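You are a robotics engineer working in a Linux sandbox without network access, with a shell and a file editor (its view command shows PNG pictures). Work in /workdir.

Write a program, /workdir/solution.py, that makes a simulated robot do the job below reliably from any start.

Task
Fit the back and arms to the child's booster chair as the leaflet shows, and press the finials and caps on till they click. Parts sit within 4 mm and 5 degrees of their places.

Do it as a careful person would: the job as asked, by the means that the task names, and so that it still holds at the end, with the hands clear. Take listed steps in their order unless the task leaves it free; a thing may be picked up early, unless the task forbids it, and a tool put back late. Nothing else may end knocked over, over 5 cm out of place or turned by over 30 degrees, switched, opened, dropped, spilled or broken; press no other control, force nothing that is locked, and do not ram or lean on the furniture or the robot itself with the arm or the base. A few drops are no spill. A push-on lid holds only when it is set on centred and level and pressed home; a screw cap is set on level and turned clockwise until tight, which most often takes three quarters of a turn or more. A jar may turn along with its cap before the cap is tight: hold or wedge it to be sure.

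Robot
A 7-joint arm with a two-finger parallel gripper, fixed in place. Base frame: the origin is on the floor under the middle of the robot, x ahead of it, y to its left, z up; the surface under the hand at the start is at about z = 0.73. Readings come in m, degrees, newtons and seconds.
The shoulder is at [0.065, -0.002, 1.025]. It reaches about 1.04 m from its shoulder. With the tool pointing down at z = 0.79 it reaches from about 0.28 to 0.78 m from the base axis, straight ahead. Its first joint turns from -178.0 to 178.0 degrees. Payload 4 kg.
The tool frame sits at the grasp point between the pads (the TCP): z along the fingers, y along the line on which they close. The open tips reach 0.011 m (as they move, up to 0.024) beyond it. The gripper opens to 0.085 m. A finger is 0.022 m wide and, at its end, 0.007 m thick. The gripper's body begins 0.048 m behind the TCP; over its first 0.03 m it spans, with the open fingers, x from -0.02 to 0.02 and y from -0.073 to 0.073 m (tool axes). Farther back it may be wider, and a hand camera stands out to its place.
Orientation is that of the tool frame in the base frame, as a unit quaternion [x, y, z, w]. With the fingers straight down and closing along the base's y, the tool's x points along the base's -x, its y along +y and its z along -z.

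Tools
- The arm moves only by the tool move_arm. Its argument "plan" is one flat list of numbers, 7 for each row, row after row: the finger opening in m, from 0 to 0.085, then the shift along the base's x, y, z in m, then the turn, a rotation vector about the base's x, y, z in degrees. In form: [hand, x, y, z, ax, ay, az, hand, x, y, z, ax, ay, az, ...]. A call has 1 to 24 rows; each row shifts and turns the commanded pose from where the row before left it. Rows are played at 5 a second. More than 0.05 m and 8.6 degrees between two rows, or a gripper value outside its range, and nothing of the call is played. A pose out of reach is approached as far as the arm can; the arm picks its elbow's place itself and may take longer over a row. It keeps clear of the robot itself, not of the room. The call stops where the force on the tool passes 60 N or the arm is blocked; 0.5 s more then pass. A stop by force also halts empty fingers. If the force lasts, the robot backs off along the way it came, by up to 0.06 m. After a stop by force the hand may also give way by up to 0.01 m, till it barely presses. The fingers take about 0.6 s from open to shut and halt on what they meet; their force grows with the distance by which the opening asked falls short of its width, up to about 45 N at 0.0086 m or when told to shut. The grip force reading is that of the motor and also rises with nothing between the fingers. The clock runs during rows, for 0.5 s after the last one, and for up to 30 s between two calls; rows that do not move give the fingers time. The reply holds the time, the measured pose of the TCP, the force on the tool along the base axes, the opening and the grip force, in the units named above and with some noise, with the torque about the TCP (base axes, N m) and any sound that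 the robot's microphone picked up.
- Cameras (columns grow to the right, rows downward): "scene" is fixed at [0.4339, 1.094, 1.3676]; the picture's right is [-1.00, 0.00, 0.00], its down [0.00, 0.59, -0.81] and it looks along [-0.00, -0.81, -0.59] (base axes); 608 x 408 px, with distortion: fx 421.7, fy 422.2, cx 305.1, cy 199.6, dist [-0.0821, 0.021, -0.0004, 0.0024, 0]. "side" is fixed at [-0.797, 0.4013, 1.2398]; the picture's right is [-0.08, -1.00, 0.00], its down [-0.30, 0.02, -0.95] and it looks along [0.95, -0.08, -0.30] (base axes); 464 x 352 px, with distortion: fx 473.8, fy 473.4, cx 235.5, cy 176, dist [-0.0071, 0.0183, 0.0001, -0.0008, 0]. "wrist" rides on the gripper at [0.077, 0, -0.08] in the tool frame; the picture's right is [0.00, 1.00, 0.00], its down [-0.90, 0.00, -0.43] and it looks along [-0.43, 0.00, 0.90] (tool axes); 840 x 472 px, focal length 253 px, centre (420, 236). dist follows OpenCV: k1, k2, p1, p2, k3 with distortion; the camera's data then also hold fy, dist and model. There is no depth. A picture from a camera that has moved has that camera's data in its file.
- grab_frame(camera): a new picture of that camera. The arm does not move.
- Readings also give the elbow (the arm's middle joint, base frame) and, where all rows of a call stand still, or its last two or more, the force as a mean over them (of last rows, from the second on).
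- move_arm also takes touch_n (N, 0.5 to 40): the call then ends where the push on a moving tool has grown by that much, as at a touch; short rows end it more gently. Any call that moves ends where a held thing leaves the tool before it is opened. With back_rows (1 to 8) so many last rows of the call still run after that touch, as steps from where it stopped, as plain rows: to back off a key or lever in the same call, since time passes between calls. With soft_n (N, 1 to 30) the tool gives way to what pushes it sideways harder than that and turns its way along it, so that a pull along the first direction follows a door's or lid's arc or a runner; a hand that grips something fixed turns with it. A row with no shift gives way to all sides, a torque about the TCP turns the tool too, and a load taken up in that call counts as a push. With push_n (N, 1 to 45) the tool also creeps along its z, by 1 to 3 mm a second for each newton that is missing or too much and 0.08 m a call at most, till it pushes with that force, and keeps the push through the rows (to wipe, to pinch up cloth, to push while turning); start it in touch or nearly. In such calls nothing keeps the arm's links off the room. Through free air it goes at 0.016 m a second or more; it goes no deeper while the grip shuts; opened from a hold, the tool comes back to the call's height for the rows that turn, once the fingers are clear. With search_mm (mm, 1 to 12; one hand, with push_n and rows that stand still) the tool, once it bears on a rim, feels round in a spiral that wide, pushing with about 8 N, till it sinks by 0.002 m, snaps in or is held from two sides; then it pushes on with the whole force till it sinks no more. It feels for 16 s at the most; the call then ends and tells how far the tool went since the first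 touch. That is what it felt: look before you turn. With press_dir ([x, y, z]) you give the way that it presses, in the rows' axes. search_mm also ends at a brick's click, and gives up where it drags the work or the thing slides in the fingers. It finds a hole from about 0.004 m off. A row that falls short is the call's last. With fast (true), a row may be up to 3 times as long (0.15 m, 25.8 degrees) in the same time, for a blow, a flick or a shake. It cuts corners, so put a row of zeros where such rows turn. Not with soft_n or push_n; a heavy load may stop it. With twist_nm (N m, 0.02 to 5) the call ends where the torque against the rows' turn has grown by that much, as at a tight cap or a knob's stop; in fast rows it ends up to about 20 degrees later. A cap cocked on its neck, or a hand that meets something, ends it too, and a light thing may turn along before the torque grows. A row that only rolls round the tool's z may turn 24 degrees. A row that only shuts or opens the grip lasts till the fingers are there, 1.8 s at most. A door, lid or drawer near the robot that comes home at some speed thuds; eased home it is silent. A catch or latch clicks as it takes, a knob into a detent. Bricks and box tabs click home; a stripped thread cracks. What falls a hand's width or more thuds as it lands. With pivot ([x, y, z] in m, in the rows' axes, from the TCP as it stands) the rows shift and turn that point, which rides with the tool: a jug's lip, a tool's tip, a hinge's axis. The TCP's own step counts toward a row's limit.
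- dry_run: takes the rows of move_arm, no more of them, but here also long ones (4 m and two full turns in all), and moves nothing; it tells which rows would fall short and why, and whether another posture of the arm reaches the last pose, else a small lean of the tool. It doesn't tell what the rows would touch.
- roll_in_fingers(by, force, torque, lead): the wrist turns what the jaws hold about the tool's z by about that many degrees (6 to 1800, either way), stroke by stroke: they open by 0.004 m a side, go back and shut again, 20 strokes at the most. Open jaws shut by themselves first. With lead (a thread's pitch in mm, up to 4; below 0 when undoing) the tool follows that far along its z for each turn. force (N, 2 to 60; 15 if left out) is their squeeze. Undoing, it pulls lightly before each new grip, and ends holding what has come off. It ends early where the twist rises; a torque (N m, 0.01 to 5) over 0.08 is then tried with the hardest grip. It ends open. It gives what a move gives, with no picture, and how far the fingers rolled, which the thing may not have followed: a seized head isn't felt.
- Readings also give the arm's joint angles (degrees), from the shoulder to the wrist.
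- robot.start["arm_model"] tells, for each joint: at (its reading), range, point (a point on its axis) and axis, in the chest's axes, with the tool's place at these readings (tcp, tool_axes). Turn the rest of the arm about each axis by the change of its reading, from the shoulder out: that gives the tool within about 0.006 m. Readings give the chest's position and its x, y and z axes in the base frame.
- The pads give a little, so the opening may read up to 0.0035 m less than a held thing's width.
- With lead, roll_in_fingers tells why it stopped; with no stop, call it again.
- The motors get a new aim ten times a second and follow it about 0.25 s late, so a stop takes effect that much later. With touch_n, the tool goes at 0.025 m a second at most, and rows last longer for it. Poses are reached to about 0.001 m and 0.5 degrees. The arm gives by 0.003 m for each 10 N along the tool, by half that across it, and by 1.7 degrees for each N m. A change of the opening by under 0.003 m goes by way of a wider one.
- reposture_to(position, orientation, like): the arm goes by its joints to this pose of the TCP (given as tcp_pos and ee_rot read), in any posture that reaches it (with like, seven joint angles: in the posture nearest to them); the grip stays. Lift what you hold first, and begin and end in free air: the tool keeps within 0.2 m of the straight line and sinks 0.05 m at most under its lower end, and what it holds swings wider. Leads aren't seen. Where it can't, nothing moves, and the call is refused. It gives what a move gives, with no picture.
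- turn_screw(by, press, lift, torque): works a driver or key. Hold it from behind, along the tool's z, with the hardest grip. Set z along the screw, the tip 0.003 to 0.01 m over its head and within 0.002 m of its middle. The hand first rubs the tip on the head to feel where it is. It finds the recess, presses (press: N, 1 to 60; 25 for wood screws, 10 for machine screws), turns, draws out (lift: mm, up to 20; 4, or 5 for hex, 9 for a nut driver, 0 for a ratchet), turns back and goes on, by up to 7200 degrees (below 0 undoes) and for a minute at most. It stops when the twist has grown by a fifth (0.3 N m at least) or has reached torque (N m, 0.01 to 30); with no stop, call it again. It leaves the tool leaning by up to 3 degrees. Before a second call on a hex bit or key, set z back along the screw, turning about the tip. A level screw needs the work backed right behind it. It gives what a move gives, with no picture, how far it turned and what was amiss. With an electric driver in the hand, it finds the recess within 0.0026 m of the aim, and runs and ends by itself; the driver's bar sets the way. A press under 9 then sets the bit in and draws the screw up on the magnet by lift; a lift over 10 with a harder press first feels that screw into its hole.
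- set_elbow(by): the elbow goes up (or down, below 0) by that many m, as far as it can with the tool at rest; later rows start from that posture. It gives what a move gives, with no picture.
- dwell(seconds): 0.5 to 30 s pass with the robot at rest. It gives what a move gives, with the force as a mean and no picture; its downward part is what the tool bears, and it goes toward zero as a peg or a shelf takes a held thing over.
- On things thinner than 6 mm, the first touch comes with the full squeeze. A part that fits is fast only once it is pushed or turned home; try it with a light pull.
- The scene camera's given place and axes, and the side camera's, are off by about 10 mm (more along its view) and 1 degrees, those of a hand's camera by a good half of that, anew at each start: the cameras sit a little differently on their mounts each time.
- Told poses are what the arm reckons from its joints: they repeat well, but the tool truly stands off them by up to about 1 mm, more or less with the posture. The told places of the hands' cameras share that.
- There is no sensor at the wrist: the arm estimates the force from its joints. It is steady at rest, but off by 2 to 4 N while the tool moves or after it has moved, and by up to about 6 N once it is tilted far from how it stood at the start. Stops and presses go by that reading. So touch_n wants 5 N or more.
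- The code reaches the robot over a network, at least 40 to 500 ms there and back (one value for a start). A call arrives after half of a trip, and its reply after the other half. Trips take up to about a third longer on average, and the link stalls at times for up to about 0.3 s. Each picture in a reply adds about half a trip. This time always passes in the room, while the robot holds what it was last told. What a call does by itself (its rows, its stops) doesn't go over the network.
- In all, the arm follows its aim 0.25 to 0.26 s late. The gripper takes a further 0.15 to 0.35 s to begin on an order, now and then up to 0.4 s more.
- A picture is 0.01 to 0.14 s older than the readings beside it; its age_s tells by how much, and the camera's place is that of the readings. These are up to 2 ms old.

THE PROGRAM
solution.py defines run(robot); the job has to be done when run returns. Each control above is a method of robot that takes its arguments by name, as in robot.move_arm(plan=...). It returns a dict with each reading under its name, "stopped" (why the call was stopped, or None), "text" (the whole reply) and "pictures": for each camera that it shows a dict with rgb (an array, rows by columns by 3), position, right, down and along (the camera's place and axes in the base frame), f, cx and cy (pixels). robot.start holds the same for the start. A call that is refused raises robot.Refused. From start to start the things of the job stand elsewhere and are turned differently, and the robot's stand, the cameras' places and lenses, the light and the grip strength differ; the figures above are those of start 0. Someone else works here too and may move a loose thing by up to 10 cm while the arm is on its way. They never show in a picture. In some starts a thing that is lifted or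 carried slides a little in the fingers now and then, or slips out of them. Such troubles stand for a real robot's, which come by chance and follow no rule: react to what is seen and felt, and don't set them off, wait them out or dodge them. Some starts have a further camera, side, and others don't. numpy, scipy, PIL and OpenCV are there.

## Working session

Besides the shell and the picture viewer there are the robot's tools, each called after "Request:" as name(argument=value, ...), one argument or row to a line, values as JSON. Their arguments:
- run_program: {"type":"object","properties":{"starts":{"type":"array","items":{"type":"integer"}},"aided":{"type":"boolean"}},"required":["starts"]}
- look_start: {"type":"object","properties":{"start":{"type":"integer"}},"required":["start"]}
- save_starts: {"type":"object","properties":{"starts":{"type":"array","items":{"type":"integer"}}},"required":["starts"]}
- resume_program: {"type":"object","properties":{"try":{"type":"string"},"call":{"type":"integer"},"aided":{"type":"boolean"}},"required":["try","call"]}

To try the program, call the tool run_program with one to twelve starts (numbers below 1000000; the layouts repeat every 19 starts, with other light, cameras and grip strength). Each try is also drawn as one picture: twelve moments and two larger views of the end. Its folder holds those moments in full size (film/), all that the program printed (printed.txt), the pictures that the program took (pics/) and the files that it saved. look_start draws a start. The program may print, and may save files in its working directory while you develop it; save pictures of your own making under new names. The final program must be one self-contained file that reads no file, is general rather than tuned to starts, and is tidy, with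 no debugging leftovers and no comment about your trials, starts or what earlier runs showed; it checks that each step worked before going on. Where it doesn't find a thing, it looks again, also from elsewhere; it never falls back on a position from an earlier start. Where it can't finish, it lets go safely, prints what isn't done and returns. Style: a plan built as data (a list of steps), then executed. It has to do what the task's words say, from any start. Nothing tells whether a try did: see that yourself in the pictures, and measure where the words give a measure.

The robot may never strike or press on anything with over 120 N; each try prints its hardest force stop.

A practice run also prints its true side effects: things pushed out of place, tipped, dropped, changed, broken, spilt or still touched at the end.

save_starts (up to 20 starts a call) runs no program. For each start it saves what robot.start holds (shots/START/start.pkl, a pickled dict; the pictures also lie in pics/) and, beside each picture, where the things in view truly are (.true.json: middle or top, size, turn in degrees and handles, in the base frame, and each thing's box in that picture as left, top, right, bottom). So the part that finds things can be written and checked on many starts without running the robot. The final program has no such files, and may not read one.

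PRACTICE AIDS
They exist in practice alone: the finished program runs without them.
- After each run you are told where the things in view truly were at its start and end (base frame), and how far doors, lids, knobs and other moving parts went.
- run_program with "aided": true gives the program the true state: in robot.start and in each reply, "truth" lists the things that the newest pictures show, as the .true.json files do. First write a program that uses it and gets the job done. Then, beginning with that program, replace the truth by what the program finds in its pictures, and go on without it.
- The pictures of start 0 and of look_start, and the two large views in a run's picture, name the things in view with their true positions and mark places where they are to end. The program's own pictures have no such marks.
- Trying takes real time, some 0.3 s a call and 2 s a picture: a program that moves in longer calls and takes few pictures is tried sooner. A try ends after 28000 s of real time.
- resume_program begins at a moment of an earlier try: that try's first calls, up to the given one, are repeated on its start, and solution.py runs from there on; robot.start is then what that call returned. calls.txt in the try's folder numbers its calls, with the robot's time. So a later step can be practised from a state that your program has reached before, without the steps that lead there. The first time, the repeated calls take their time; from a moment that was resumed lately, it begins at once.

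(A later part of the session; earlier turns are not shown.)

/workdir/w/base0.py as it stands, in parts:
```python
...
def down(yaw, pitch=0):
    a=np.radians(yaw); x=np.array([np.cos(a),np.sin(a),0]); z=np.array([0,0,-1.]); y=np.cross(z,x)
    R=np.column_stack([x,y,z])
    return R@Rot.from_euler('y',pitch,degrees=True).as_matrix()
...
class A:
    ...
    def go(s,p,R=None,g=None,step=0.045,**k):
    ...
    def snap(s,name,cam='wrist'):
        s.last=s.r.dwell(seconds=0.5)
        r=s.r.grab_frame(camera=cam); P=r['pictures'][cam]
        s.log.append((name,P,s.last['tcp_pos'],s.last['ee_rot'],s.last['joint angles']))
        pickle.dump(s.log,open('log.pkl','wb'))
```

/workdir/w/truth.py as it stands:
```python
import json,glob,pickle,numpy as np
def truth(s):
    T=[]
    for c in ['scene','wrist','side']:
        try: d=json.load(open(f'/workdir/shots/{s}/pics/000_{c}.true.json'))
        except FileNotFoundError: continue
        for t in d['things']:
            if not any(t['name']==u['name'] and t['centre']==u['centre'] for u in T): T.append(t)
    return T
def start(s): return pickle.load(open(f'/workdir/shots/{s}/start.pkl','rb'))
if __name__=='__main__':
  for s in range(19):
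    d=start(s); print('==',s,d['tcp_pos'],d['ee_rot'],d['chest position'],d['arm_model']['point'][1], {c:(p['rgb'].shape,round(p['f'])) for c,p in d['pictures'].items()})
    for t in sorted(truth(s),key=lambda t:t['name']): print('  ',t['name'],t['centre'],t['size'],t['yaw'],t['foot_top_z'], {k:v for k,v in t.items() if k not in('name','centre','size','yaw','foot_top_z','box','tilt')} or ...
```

Request:
run_program(
  starts=[0],
)

```text
start 0: the program ran to its end; ended at 64 s after 62 calls; force stops 0; side effects: none; picture: runs/004_start0/film.png
truly, at the start (base frame, m): booster chair seat middle [0.449, 0.43, 0.759], turned -40.0 degrees; chair back post middle [0.659, 0.289, 0.844], turned -44.0 degrees; chair back post middle [0.624, 0.322, 0.844], turned -44.0 degrees; chair arm post middle [0.52, 0.145, 0.795], turned -44.0 degrees; chair arm post middle [0.485, 0.178, 0.795], turned -44.0 degrees; chair spindle middle [0.624, 0.253, 0.826], turned -44.0 degrees; chair spindle middle [0.59, 0.286, 0.826], turned -44.0 degrees; chair spindle middle [0.589, 0.217, 0.826], turned -44.0 degrees; chair spindle middle [0.555, 0.25, 0.826], turned -44.0 degrees; chair spindle middle [0.555, 0.181, 0.826], turned -44.0 degrees; chair armrest middle [0.374, 0.622, 0.736], turned -45.0 degrees; chair armrest middle [0.254, 0.598, 0.736], turned -35.0 degrees; red crest rail middle [0.716, 0.211, 0.747], turned -137.0 degrees; red chair finial middle [0.393, 0.157, 0.741], turned 110.0 degrees; red chair finial middle [0.114, 0.45, 0.741], turned 40.0 degrees; dark armrest cap middle [0.254, 0.502, 0.738], turned 113.0 degrees
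truly, at the end (base frame, m): booster chair seat middle [0.449, 0.43, 0.759], turned -40.0 degrees; chair back post middle [0.659, 0.289, 0.844], turned -44.0 degrees; chair back post middle [0.624, 0.322, 0.844], turned -44.0 degrees; chair arm post middle [0.52, 0.145, 0.795], turned -44.0 degrees; chair arm post middle [0.485, 0.178, 0.795], turned -44.0 degrees; chair spindle middle [0.624, 0.253, 0.826], turned -44.0 degrees; chair spindle middle [0.59, 0.286, 0.826], turned -44.0 degrees; chair spindle middle [0.589, 0.217, 0.826], turned -44.0 degrees; chair spindle middle [0.555, 0.25, 0.826], turned -44.0 degrees; chair spindle middle [0.555, 0.181, 0.826], turned -44.0 degrees; chair armrest middle [0.374, 0.622, 0.736], turned -45.0 degrees; chair armrest middle [0.254, 0.598, 0.736], turned -35.0 degrees; red crest rail middle [0.716, 0.211, 0.747], turned -137.0 degrees; red chair finial middle [0.393, 0.157, 0.741], turned 110.0 degrees; red chair finial middle [0.114, 0.45, 0.741], turned 40.0 degrees; dark armrest cap middle [0.254, 0.502, 0.738], turned 113.0 degrees
.25 1.  ] 34.4 [0.5898, 0.2499, 0.999] [1.0, 1.7, 3.4] 0.0852 [2.2, 53.7, -66.1, 54.3, 47.1, 94.5, 175.8] None []
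go [0.72 0.21 1.  ] 38.0 [0.6351, 0.2361, 0.9993] [-0.2, -0.3, 1.8] 0.0852 [5.2, 72.4, -111.8, 42.7, 93.5, 117.3, 175.2] None ['out of reach, approached as far as the arm can: row 2 (row 2: joint 6, 7 at its end (1 is at the shoulder); short by 0.021 m and 0.0 degrees)']
go [0.73 0.19 0.86] 40.0 [0.6391, 0.2329, 0.9906] [1.2, -0.5, 1.7] 0.0852 [4.9, 73.8, -113.4, 43.3, 95.5, 117.5, 175.5] None ['out of reach, approached as far as the arm can: row 1 (row 1: joint 6, 7 at its end (1 is at the shoulder); short by 0.033 m and 0.0 degrees)']
go [0.73 0.19 1.  ] 42.1 [0.6412, 0.2319, 0.9902] [0.5, 0.6, 1.7] 0.0852 [4.7, 73.7, -113.3, 43.7, 95.7, 117.1, 175.5] None ['out of reach, approached as far as the arm can: row 1 (row 1: joint 6, 7 at its end (1 is at the shoulder); short by 0.032 m and 0.0 degrees)']
go [0.393 0.157 1.   ] 43.3 [0.5915, 0.2205, 0.9917] [-0.1, -0.4, 1.1] 0.0852 [-2.2, 72.3, -110.1, 60.4, 84.7, 115.3, 158.6] stopped in row 3: the arm was blocked (upper arm on something outside); the commanded pose is now the measured one []
go [0.393 0.157 0.8  ] 45.0 [0.5639, 0.2434, 0.977] [0.5, 0.3, 2.3] 0.0852 [-1.7, 72.1, -107.3, 65.9, 80.5, 112.3, 153.0] stopped in row 2: the arm was blocked (upper arm on something outside); the commanded pose is now the measured one []
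go [0.393 0.157 0.765] 48.0 [0.5402, 0.2597, 0.9629] [0.7, 0.3, 1.0] 0.0852 [-1.5, 71.6, -104.4, 70.5, 76.9, 109.0, 148.3] stopped in row 2: the arm was blocked (upper arm on something outside); the commanded pose is now the measured one []
go [0.393 0.157 0.95 ] 50.2 [0.5272, 0.2581, 0.9603] [0.5, 0.1, 0.4] 0.0852 [-2.6, 70.5, -102.7, 73.3, 74.2, 107.2, 145.4] stopped in row 2: the arm was blocked; the commanded pose is now the measured one []
go [0.254 0.502 0.95 ] 52.6 [0.2531, 0.5023, 0.9506] [1.3, -0.6, 1.1] 0.0852 [36.5, 63.9, -89.7, 73.3, 64.9, 97.2, 118.4] None []
go [0.254 0.502 0.765] 54.2 [0.2536, 0.5021, 0.7646] [0.9, 0.4, 2.4] 0.0852 [35.1, 78.3, -79.9, 85.1, 77.3, 81.1, 111.6] None []
go [0.254 0.502 0.83 ] 56.7 [0.2534, 0.5019, 0.8311] [1.1, -0.4, 1.5] 0.0852 [34.9, 73.0, -84.1, 82.9, 72.5, 86.3, 113.4] None []
go [0.27 0.62 0.83] 58.0 [0.2689, 0.6197, 0.8306] [0.5, 0.5, 2.2] 0.0852 [50.7, 77.2, -81.5, 50.3, 74.8, 91.5, 134.5] None []
go [0.254 0.598 0.8  ] 62.3 [0.2539, 0.5977, 0.8] [0.7, -0.9, 1.4] 0.0852 [48.2, 75.1, -73.6, 60.4, 69.2, 83.5, 39.4] None []
```

```bash
cd /workdir; cut -c1-260 runs/004_start0/printed.txt | head -16; ls runs/004_start0 runs/004_start0/pics | head -60; cat > w/mont.py <<'E'
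import cv2,numpy as np,sys
def mont(files,out,cols=2,scale=1.0,crop=None):
    ims=[cv2.imread(f) if isinstance(f,str) else f for f in files]
    if crop: ims=[i[crop[1]:crop[3],crop[0]:crop[2]] for i in ims]
    ims=[cv2.resize(i,None,fx=scale,fy=scale,interpolation=cv2.INTER_CUBIC if scale>1 else cv2.INTER_AREA) for i in ims]
    h=max(i.shape[0] for i in ims); w=max(i.shape[1] for i in ims)
    ims=[np.pad(i,((0,h-i.shape[0]),(0,w-i.shape[1]),(0,0))) for i in ims]
    while len(ims)%cols: ims.append(ims[0]*0)
    cv2.imwrite(out,np.vstack([np.hstack(ims[i:i+cols]) for i in range(0,len(ims),cols)]))
E
python3 -c "
import sys,pickle; sys.path.insert(0,'w')
from mont import *
L=pickle.load(open('runs/004_start0/log.pkl','rb'))
D={l[0]:l[1]['rgb'][:,:,::-1] for l in L}
print(D.keys())
mont([D[k] for k in ['seat1','seat2','seat3','seat4','seat5','leaf2']],'w/a.png')
mont([D[k] for k in ['rack1','rack2','rack3','cap','arm','arm2']],'w/b.png')
"
```

```text
go [0.25  0.385 1.02 ] 1.3 [0.2502, 0.3846, 1.0203] [0.2, -0.4, 1.2] 0.0852 [63.2, 18.0, -0.4, 89.7, 0.2, 72.4, 116.3] None []
go [0.449 0.43  1.   ] 3.4 [0.4488, 0.43, 0.9992] [-0.1, -0.9, 1.5] 0.0852 [39.9, 40.8, -17.5, 57.4, 11.4, 83.2, 175.4] None []
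go [0.4683 0.453  0.9   ] 5.9 [0.4683, 0.4531, 0.9001] [0.8, -0.3, 2.5] 0.0852 [38.9, 49.5, -20.6, 60.0, 16.3, 73.0, 172.4] None []
go [0.5004 0.4913 0.84  ] 8.3 [0.5, 0.4911, 0.8396] [0.2, 0.5, 1.9] 0.0852 [41.2, 60.3, -19.7, 48.2, 17.8, 73.7, 173.6] None []
go [0.4391 0.5427 0.84  ] 10.7 [0.4382, 0.5426, 0.8392] [0.2, 0.2, 1.2] 0.0852 [48.3, 60.6, -19.7, 47.7, 17.9, 73.9, 166.6] None []
go [0.362  0.4508 0.84  ] 13.3 [0.3616, 0.4506, 0.8405] [1.9, 0.3, 1.2] 0.0852 [40.4, 46.4, -28.3, 82.2, 24.2, 57.1, 155.6] None []
go [0.3877 0.4814 0.95  ] 16.4 [0.3877, 0.481, 0.95] [2.3, 0.5, 0.6] 0.0852 [45.9, 24.9, -16.6, 106.9, 41.2, 18.4, 135.0] None []
go [0.4811 0.4683 1.    ] 18.8 [0.48, 0.4686, 0.9998] [2.0, 0.2, -1.2] 0.0852 [30.6, 24.8, -22.2, 104.3, 42.8, 10.2, 143.5] None []
go [0.45 0.36 0.98] 22.1 [0.4492, 0.3597, 0.9797] [2.9, 0.9, 0.9] 0.0852 [59.8, 22.5, 4.3, 99.4, 33.0, 45.3, 103.3] None []
go [0.5  0.34 0.92] 24.0 [0.4991, 0.3402, 0.9194] [3.5, -0.1, 0.3] 0.0852 [71.0, 47.4, 20.1, 78.1, 32.2, 68.5, 64.7] None []
go [0.46 0.3  0.9 ] 26.3 [0.4593, 0.2996, 0.8999] [2.7, 0.7, 0.2] 0.0852 [74.5, 43.4, 20.7, 91.9, 34.6, 61.8, 57.4] None []
go [0.43  0.245 0.86 ] 28.6 [0.4287, 0.245, 0.8597] [2.9, 0.4, -0.5] 0.0852 [77.7, 42.7, 23.5, 106.4, 37.7, 50.8, 49.0] None []
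go [0.43 0.27 1.  ] 32.2 [0.4299, 0.2693, 0.9999] [1.2, 0.5, 0.6] 0.0852 [20.4, 24.2, -22.9, 86.6, 9.6, 70.8, 135.5] None []
go [0.59 0.25 1.  ] 34.4 [0.5898, 0.2499, 0.999] [1.0, 1.7, 3.4] 0.0852 [2.2, 53.7, -66.1, 54.3, 47.1, 94.5, 175.8] None []
go [0.72 0.21 1.  ] 38.0 [0.6351, 0.2361, 0.9993] [-0.2, -0.3, 1.8] 0.0852 [5.2, 72.4, -111.8, 42.7, 93.5, 117.3, 175.2] None ['out of reach, approached as far as the arm can: row 2 (row 2: joint 6, 7 at its end (1 is at the shoulder); short by 0.021 m and 0.0
go [0.73 0.19 0.86] 40.0 [0.6391, 0.2329, 0.9906] [1.2, -0.5, 1.7] 0.0852 [4.9, 73.8, -113.4, 43.3, 95.5, 117.5, 175.5] None ['out of reach, approached as far as the arm can: row 1 (row 1: joint 6, 7 at its end (1 is at the shoulder); short by 0.033 m and 0.0 
runs/004_start0:
calls.txt
film
film.png
log.pkl
pics
printed.txt
solution.py

runs/004_start0/pics:
000_scene.json
000_scene.png
000_side.json
000_side.png
000_wrist.json
000_wrist.png
004_wrist.json
004_wrist.png
008_wrist.json
008_wrist.png
011_wrist.json
011_wrist.png
015_wrist.json
015_wrist.png
018_wrist.json
018_wrist.png
022_wrist.json
022_wrist.png
025_wrist.json
025_wrist.png
030_wrist.json
030_wrist.png
033_wrist.json
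033_wrist.png
037_wrist.json
037_wrist.png
042_wrist.json
042_wrist.png
045_wrist.json
045_wrist.png
049_wrist.json
049_wrist.png
054_wrist.json
054_wrist.png
058_wrist.json
058_wrist.png
064_wrist.json
064_wrist.png
069_wrist.json
069_wrist.png
073_wrist.json
073_wrist.png
dict_keys(['seat1', 'seat2', 'seat3', 'seat4', 'seat5', 'leaf', 'leaf2', 'rack1', 'rack2', 'rack3', 'rack4', 'rail1', 'rail2', 'fin1', 'fin2', 'cap', 'arm', 'arm2'])
```

View /workdir/w/a.png

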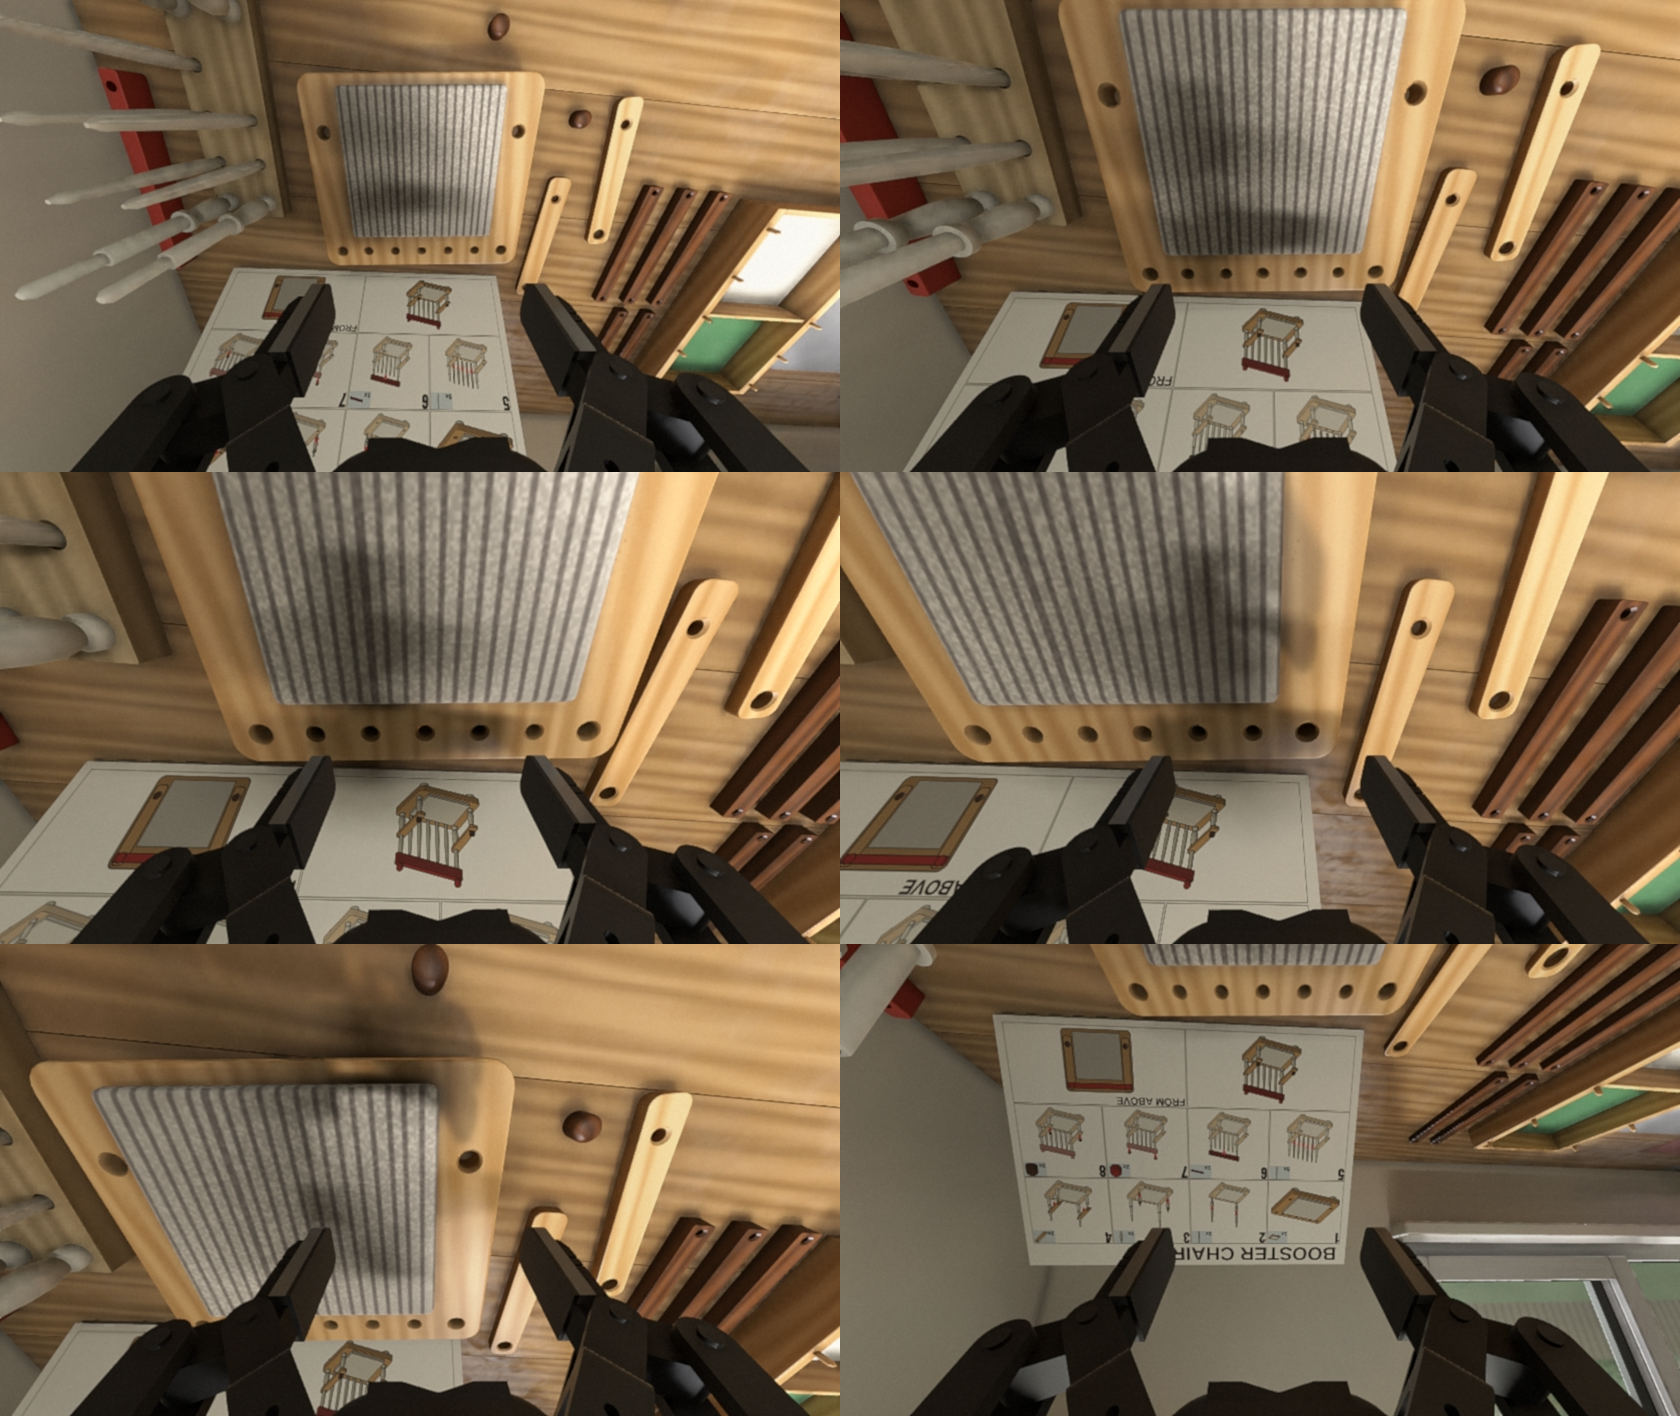

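View /workdir/w/b.png

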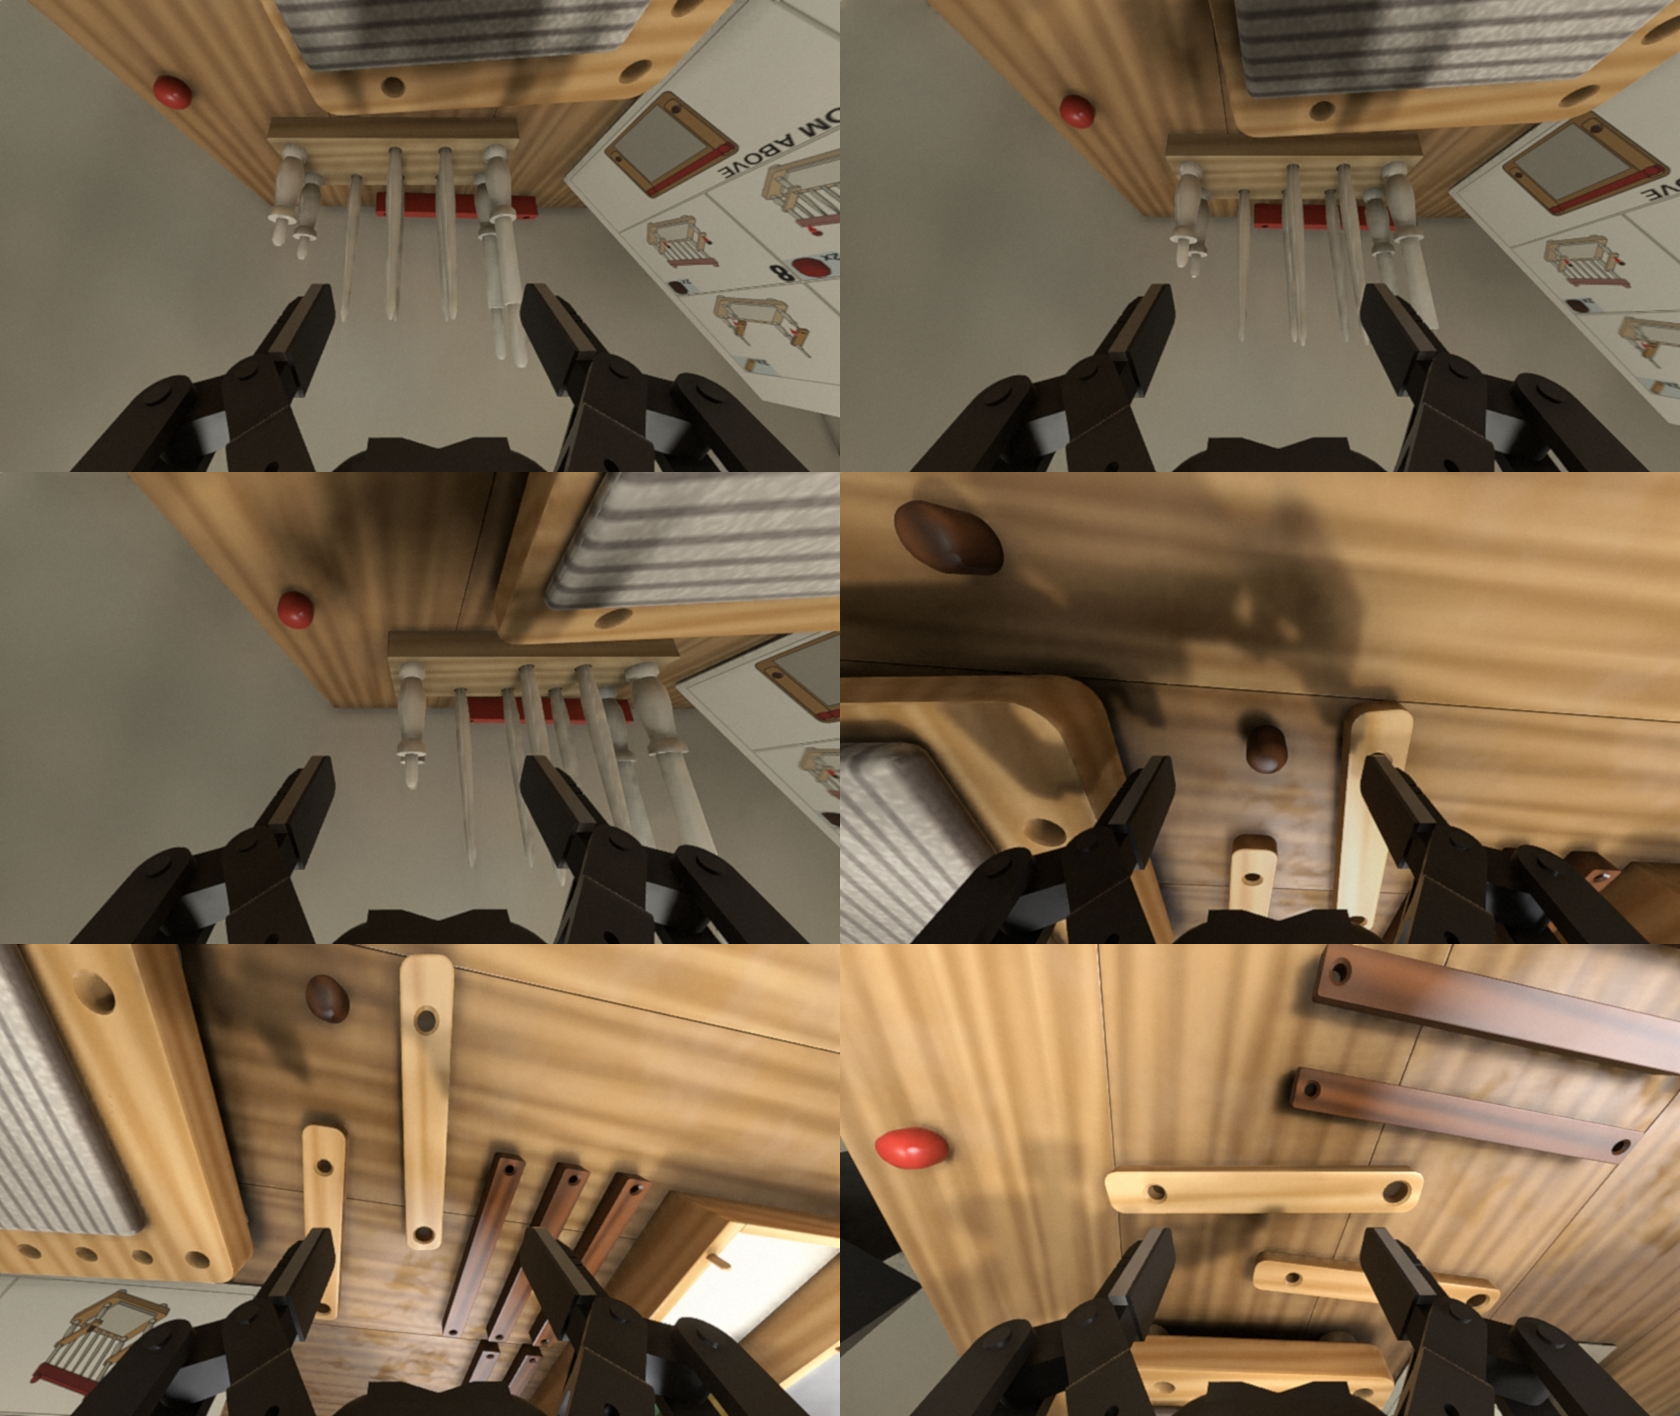

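```bash
cd /workdir; cat > w/cam.py <<'E'
import numpy as np, cv2, pickle
from scipy.spatial.transform import Rotation as Rot
class Cam:
    def __init__(s,P,d=None):
        s.rgb=P['rgb']; s.p=np.array(P['position'],float); R=np.column_stack([P['right'],P['down'],P['along']])
        u,_,vt=np.linalg.svd(R); s.R=u@vt; s.f=P['f']; s.fy=P.get('fy',s.f); s.cx=P['cx']; s.cy=P['cy']
        if d is not None:
            s.p=s.p+s.R@d[:3]; s.R=s.R@Rot.from_rotvec(d[3:6]).as_matrix()
            if len(d)>6: s.f=s.fy=s.f*(1+d[6])
    def proj(s,X):
        c=(np.asarray(X)-s.p)@s.R
        return np.stack([s.cx-.5+s.f*c[...,0]/c[...,2],s.cy-.5+s.fy*c[...,1]/c[...,2]],-1)
    def ray(s,uv):
        uv=np.asarray(uv,float); return np.stack([(uv[...,0]-s.cx+.5)/s.f,(uv[...,1]-s.cy+.5)/s.fy,np.ones(uv.shape[:-1])],-1)@s.R.T
    def plane(s,uv,z):
        r=s.ray(uv); return s.p+r*((z-s.p[2])/r[...,2:3])
    def patch(s,o,u,v,w,h,res):
        a=(np.arange(w)-(w-1)/2)*res; b=(np.arange(h)-(h-1)/2)*res
        X=np.asarray(o)+a[None,:,None]*np.asarray(u)+b[:,None,None]*np.asarray(v)
        uv=s.proj(X).astype(np.float32)
        return cv2.remap(s.rgb,uv[...,0],uv[...,1],cv2.INTER_CUBIC)
E
cat > w/ba0.py <<'E'
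import sys; sys.path.insert(0,'w')
from cam import *
from mont import *
from scipy.optimize import least_squares
L={l[0]:l for l in pickle.load(open('runs/004_start0/log.pkl','rb'))}
# holes: 0..6 back row (left->right in picture), 7 left arm, 8 right arm
obs={'seat1':{0:(343,251),1:(368.5,251),2:(395,250.5),3:(422,250.5),4:(448,250),5:(474,250),6:(500,250),7:(323,132),8:(518,131)},
'seat2':{0:(310,273.5),1:(347.5,273),2:(386,273),3:(423,272.5),4:(461,272),5:(498,272),6:(535.5,271.5),7:(269,94.5),8:(575,93)},
'seat3':{0:(261,262),1:(315.5,262),2:(370.5,261),3:(425,260.5),4:(480,260),5:(534,259.5),6:(589,259)},
'seat4':{0:(138,262.5),1:(193,262),2:(248,262),3:(303,261.5),4:(358,261),5:(413,260),6:(467.5,260)},
'seat5':{7:(113,220),8:(470,217),6:(456,379.5),5:(414,379.5),4:(372.5,380),3:(331,380.5)},
'leaf2':{0:(298,48),1:(340,48),2:(381.5,48),3:(423,47.5),4:(464.5,47.5),5:(506,47.5),6:(547,47.5)},
'rack1':{7:(393,87),0:(635,70.5)},'rack2':{7:(481.5,111),0:(739,96)},'rack3':{7:(613,146)},'cap':{8:(205,360)},'arm':{8:(95,49),6:(197,315.5),5:(142,313),4:(86,310),3:(29,307)}}
def holes(x):
    a=x[3]; u=np.array([np.cos(a),np.sin(a),0]); v=np.array([-u[1],u[0],0]); o=x[:3]
    return np.array([o+u*x[4]*(3-k) for k in range(7)]+[o+u*x[5]-v*x[6],o-u*x[5]-v*x[6]])
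def res(x):
    H=holes(x); r=[]
    for k,o in obs.items():
        c=Cam(L[k][1],x[7:])
        for j,uv in o.items(): r+=list(c.proj(H[j])-uv)
    return np.array(r)
x0=np.r_[0.51,0.5,0.78,-0.7,0.036,0.108,0.15,np.zeros(7)]
s=least_squares(res,x0); print(s.x.round(4),np.degrees(s.x[3]),np.std(s.fun))
s=least_squares(res,x0[:-1]); print(s.x.round(4),np.degrees(s.x[3]),np.std(s.fun))
np.save('w/d0.npy',s.x[7:]); d=s.x[7:]
a=s.x[3]; u=np.array([np.cos(a),np.sin(a),0]); v=np.array([-u[1],u[0],0])
print((s.x[:3]-[0.449,0.43,0])@u,(s.x[:3]-[0.449,0.43,0])@v)
def grid(im,res,step=0.01):
    im=im[:,:,::-1].copy(); h,w=im.shape[:2]
    for k in range(-30,31):
        x=int(round((w-1)/2+k*step/res)); y=int(round((h-1)/2+k*step/res))
        c=(0,255,255) if k%5==0 else (255,255,0)
        for kk in range(-30,31):
            yy=int(round((h-1)/2+kk*step/res))
            if 0<=x<w and 0<=yy<h: im[yy,x]=c; cv2.circle(im,(x,yy),1,c,-1) if (k%5==0 and kk%5==0) else None
    return im
o=np.r_[0.449,0.43,s.x[2]]
A=grid(Cam(L['seat2'][1],d).patch(o,-u,v,900,800,0.00033),0.00033)
B=grid(Cam(L['seat5'][1],d).patch(o,-u,v,900,800,0.00033),0.00033)
mont([A,B],'w/a.png')
ur=np.array([np.cos(np.radians(46)),np.sin(np.radians(46)),0]); Z=np.array([0,0,1.])
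ims=[]
for k,p in [('rack1',[0.624,0.322]),('rack3',[0.624,0.322]),('seat1',[0.624,0.322]),('rack3',[0.485,0.178]),('rack1',[0.485,0.178]),('rack1',[0.555,0.25]),('rack3',[0.555,0.181]),('seat1',[0.555,0.25])]:
    c=Cam(L[k][1],d); o=np.r_[p,0.85]; n=o-c.p; n[2]=0; n/=np.linalg.norm(n); t=np.cross(n,Z)
    ims.append(grid(c.patch(o,t,-Z,220,1000,0.00025),0.00025))
mont(ims,'w/b.png',cols=8)
E
python3 w/ba0.py
```

```text
[ 5.073e-01  5.006e-01  7.757e-01 -6.925e-01  3.600e-02  1.080e-01
  1.499e-01 -4.600e-03  1.600e-03  2.000e-04  1.300e-03  5.800e-03
  2.700e-03  3.700e-03] -39.677943844317696 0.4147396874140503
[ 0.5073  0.5005  0.7754 -0.6928  0.036   0.1081  0.1499 -0.0047  0.0015
  0.001   0.0017  0.0057  0.0028] -39.69401152666272 0.42052845504202047
-0.0001332422471225834 0.09150646403289861
```

View /workdir/w/a.png

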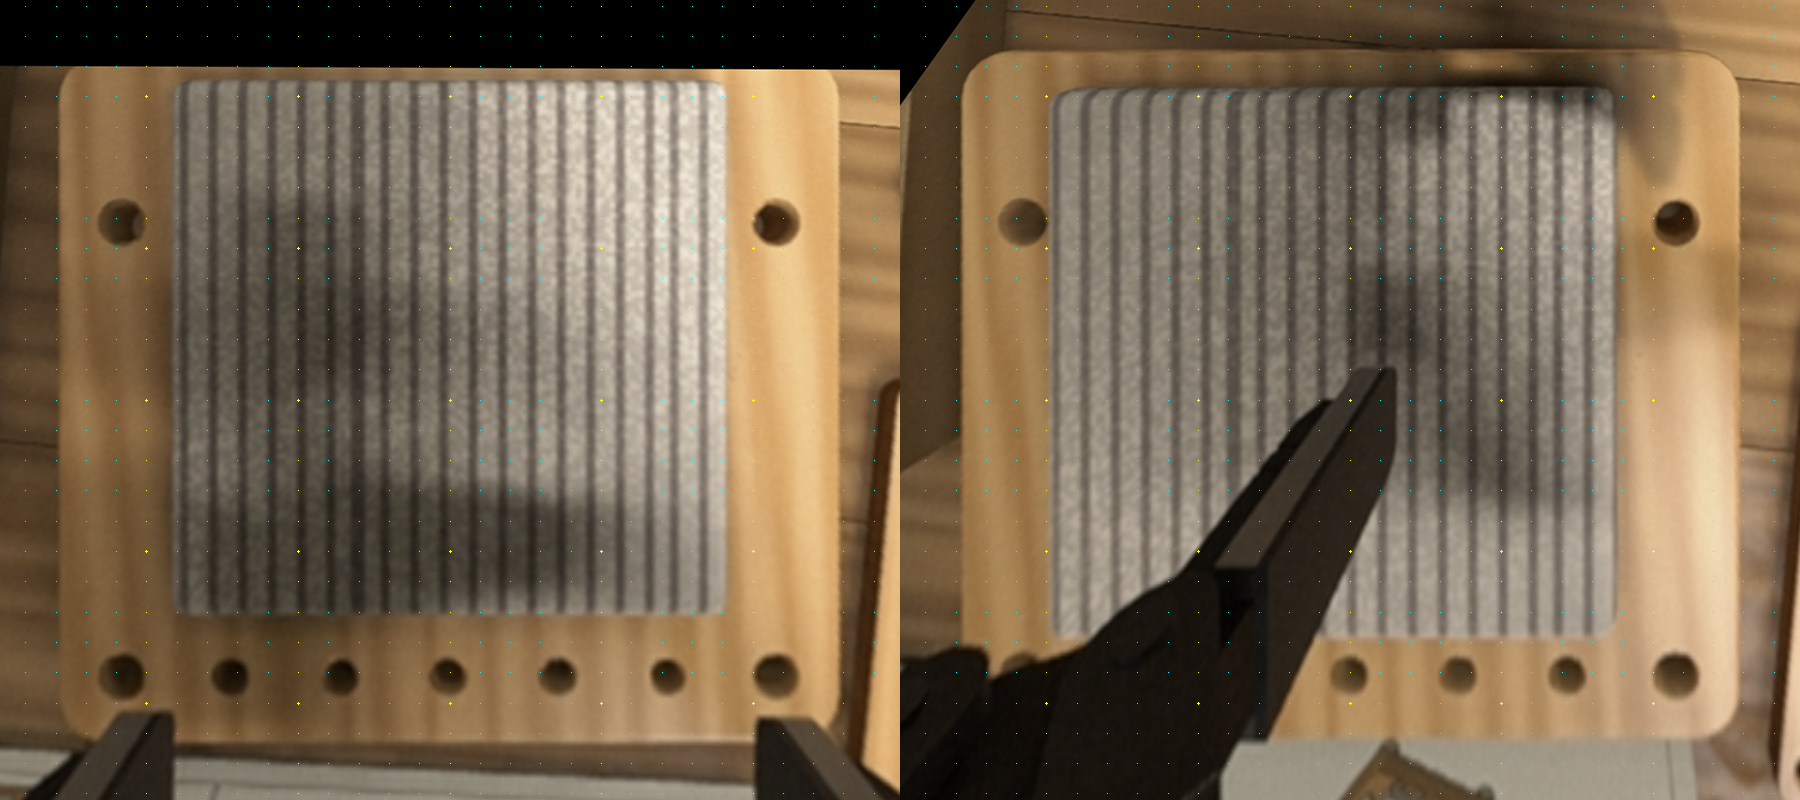

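View /workdir/w/b.png

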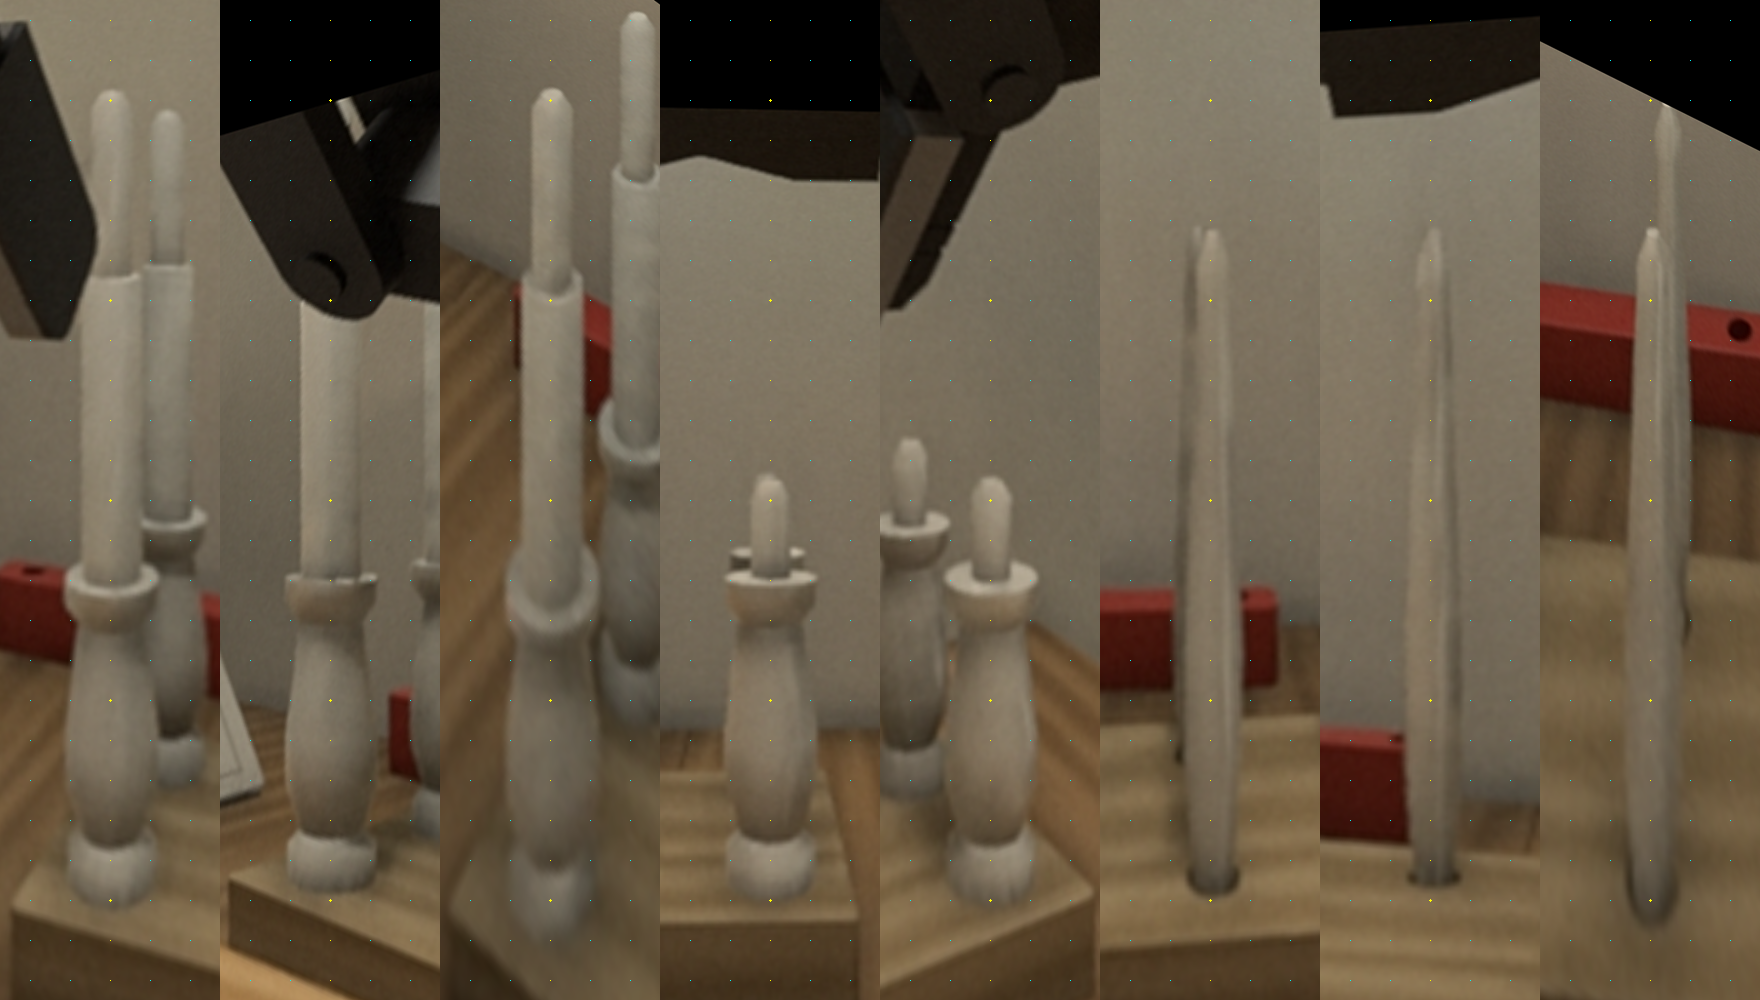

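```bash
cd /workdir; cat > w/reach.py <<'E'
import sys; sys.path.insert(0,'w')
from truth import *
Z=np.array([0,0,1.])
for s in range(19):
    T=truth(s); seat=[t for t in T if 'seat' in t['name']][0]; rail=[t for t in T if 'rail' in t['name']][0]
    a=np.radians(seat['yaw']); u=np.array([np.cos(a),np.sin(a),0]); v=np.array([-u[1],u[0],0])
    sh=np.array([0.06,0,1.025]); o=np.r_[seat['centre'][:2],0]; c=o+0.092*v
    d=abs((c-sh)@v); sft=(c-sh)@u
    def best(c,u,z,offs,tilts):
        return min((np.linalg.norm(c+u*off+Z*z+0.309*(np.cos(np.radians(t))*Z+np.sin(np.radians(t))*u)-sh),off,t) for off in offs for t in tilts)
    b0=best(c,u,1.0,[0],[0]); b1=best(c,u,1.0,[0],range(-45,46,5)); b2=best(c,u,1.0,[-.05,0,.05],range(-45,46,5))
    rp=[np.linalg.norm((c+k*0.108*u-sh)[:2]) for k in(-1,1)]
    far=max(np.linalg.norm((np.array(t['centre'])-sh)[:2]) for t in T if 'armrest' in t['name'])
    bp=max(np.linalg.norm((np.array(t['centre'])-sh)[:2]) for t in T if 'back post' in t['name'])
    az=np.degrees(np.arctan2(o[1],o[0]-0.06))
    print(f"{s:2d} seatR {np.linalg.norm((o-sh)[:2]):.3f} rel {(seat['yaw']+90-az+180)%360-180:5.0f} d {d:.3f} s {sft:6.3f} vert {b0[0]:.3f} tilt {b1[0]:.3f} {b1[2]:3d} off {b2[0]:.3f} {b2[1]:5.2f} {b2[2]:3d} posts {rp[0]:.3f} {rp[1]:.3f} armrest {far:.3f} rackpost {bp:.3f} rail {np.linalg.norm((np.array(rail['centre'])-sh)[:2]):.3f}")
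E
python3 w/reach.py; python3 -c "
import sys; sys.path.insert(0,'w')
from truth import *
m=start(0)['arm_model']; P=np.array(m['point']); print(np.linalg.norm(np.diff(P,axis=0),axis=1), np.linalg.norm(P[3]-P[1]),np.linalg.norm(P[5]-P[3]),np.linalg.norm(m['tcp']-P[5]))
for s in [1,7,12,17]: print(start(s)['joint angles'],start(s)['elbow'])
"
```

```text
 0 seatR 0.580 rel     2 d 0.671 s  0.022 vert 0.729 tilt 0.726 -40 off 0.714  0.05 -45 posts 0.677 0.684 armrest 0.697 rackpost 0.665 rail 0.689
 1 seatR 0.568 rel  -100 d 0.010 s -0.558 vert 0.626 tilt 0.391  45 off 0.349  0.05  45 posts 0.666 0.450 armrest 0.758 rackpost 0.585 rail 0.571
 2 seatR 0.557 rel   -15 d 0.631 s -0.143 vert 0.706 tilt 0.664  45 off 0.660 -0.05  45 posts 0.679 0.632 armrest 0.782 rackpost 0.657 rail 0.611
 3 seatR 0.593 rel     0 d 0.685 s  0.002 vert 0.742 tilt 0.742  -5 off 0.731  0.05 -45 posts 0.694 0.694 armrest 0.737 rackpost 0.673 rail 0.713
 4 seatR 0.540 rel    -5 d 0.631 s -0.042 vert 0.693 tilt 0.683  45 off 0.672 -0.05  45 posts 0.649 0.634 armrest 0.714 rackpost 0.668 rail 0.651
 5 seatR 0.714 rel   -90 d 0.092 s -0.714 vert 0.774 tilt 0.540  45 off 0.494  0.05  45 posts 0.827 0.613 armrest 0.812 rackpost 0.728 rail 0.733
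 6 seatR 0.659 rel   -98 d 0.003 s -0.652 vert 0.711 tilt 0.475  45 off 0.429  0.05  45 posts 0.760 0.544 armrest 0.861 rackpost 0.670 rail 0.647
 7 seatR 0.658 rel   -10 d 0.741 s -0.109 vert 0.801 tilt 0.774  45 off 0.768 -0.05  45 posts 0.772 0.741 armrest 0.768 rackpost 0.735 rail 0.636
 8 seatR 0.542 rel   -10 d 0.627 s -0.091 vert 0.694 tilt 0.668  45 off 0.660 -0.05  45 posts 0.657 0.627 armrest 0.798 rackpost 0.669 rail 0.601
 9 seatR 0.533 rel    -1 d 0.624 s -0.011 vert 0.686 tilt 0.685  25 off 0.672 -0.05  45 posts 0.636 0.632 armrest 0.697 rackpost 0.627 rail 0.688
10 seatR 0.570 rel    -6 d 0.659 s -0.058 vert 0.720 tilt 0.705  45 off 0.695 -0.05  45 posts 0.679 0.661 armrest 0.675 rackpost 0.624 rail 0.570
11 seatR 0.528 rel   -17 d 0.597 s -0.154 vert 0.679 tilt 0.631  45 off 0.628 -0.05  45 posts 0.652 0.599 armrest 0.750 rackpost 0.638 rail 0.734
12 seatR 0.563 rel   -80 d 0.192 s -0.555 vert 0.652 tilt 0.433  45 off 0.395  0.05  45 posts 0.690 0.486 armrest 0.784 rackpost 0.679 rail 0.678
13 seatR 0.655 rel    93 d 0.052 s  0.654 vert 0.715 tilt 0.479 -45 off 0.434 -0.05 -45 posts 0.548 0.764 armrest 0.750 rackpost 0.623 rail 0.718
14 seatR 0.529 rel    -4 d 0.619 s -0.035 vert 0.682 tilt 0.674  45 off 0.663 -0.05  45 posts 0.636 0.624 armrest 0.760 rackpost 0.709 rail 0.602
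15 seatR 0.676 rel  -102 d 0.054 s -0.660 vert 0.720 tilt 0.485  45 off 0.440  0.05  45 posts 0.770 0.554 armrest 0.847 rackpost 0.691 rail 0.631
16 seatR 0.576 rel     4 d 0.666 s  0.038 vert 0.725 tilt 0.717 -45 off 0.706  0.05 -45 posts 0.670 0.682 armrest 0.840 rackpost 0.714 rail 0.662
17 seatR 0.633 rel   -89 d 0.102 s -0.633 vert 0.701 tilt 0.469  45 off 0.425  0.05  45 posts 0.748 0.535 armrest 0.743 rackpost 0.672 rail 0.568
18 seatR 0.590 rel   -12 d 0.670 s -0.119 vert 0.737 tilt 0.704  45 off 0.699 -0.05  45 posts 0.707 0.670 armrest 0.803 rackpost 0.653 rail 0.610
[0.1285121  0.21043408 0.21052211 0.20859135 0.10591058 0.16740003] 0.42076318755328396 0.31447317850653017 0.3095000646203487
[-14.7, 17.2, -52.4, 83.7, 13.6, 85.8, 142.5] [0.1741, -0.038, 1.428]
[-30.3, 25.3, -70.9, 80.3, 23.9, 90.8, 141.6] [0.2059, -0.096, 1.408]
[-130.2, -23.9, -83.1, 102.4, -23.9, 81.5, -128.5] [0.1651, 0.142, 1.407]
[42.2, 43.8, 87.1, 94.1, -43.9, 85.0, -131.5] [0.2869, 0.1902, 1.324]
```

```bash
cd /workdir; cat w/base0.py > solution.py; cat >> solution.py <<'E'
def run(robot):
    a=A(robot)
    S=np.array([0.459,0.592,0]); Z=np.array([0,0,1.])
    az=np.degrees(np.arctan2(S[1],S[0]-0.06)); e=np.array([np.cos(np.radians(az)),np.sin(np.radians(az)),0])
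    R=down(az,20); print(R[:,2])
    p=S-0.2*e+1.03*Z
    r=robot.reposture_to(position=list(p),orientation=list(Rot.from_matrix(R).as_quat()),like=[az,20,0,90,0,50,0]); print(r['text'])
    a.p=p; a.R=R
    a.snap('s')
    r=robot.dry_run(plan=[0.085,0.3,0.3,0,0,0,0]); print(r)
    r=robot.dry_run(plan=[0.085,0.03,0.03,0,0,0,0]); print(r)
    a.go(S+0.82*Z); a.snap('s2')
    r=a.go(S+0.78*Z,touch_n=8); print(r['text'])
    r=robot.move_arm(plan=[0.085,0,0,0,0,0,0]*4,push_n=25,press_dir=[0,0,-1]); print(r['text'])
    for k in range(4):
        r=robot.move_arm(plan=[0.085,*(-0.004*e),0,0,0]*5,push_n=25,press_dir=[0,0,-1]); print(r['text'].replace('\n','; '))
    a.p=np.array(r['tcp_pos'])
    a.go(a.p+0.1*Z); a.snap('s3')
E
```

```text
(no output)
```

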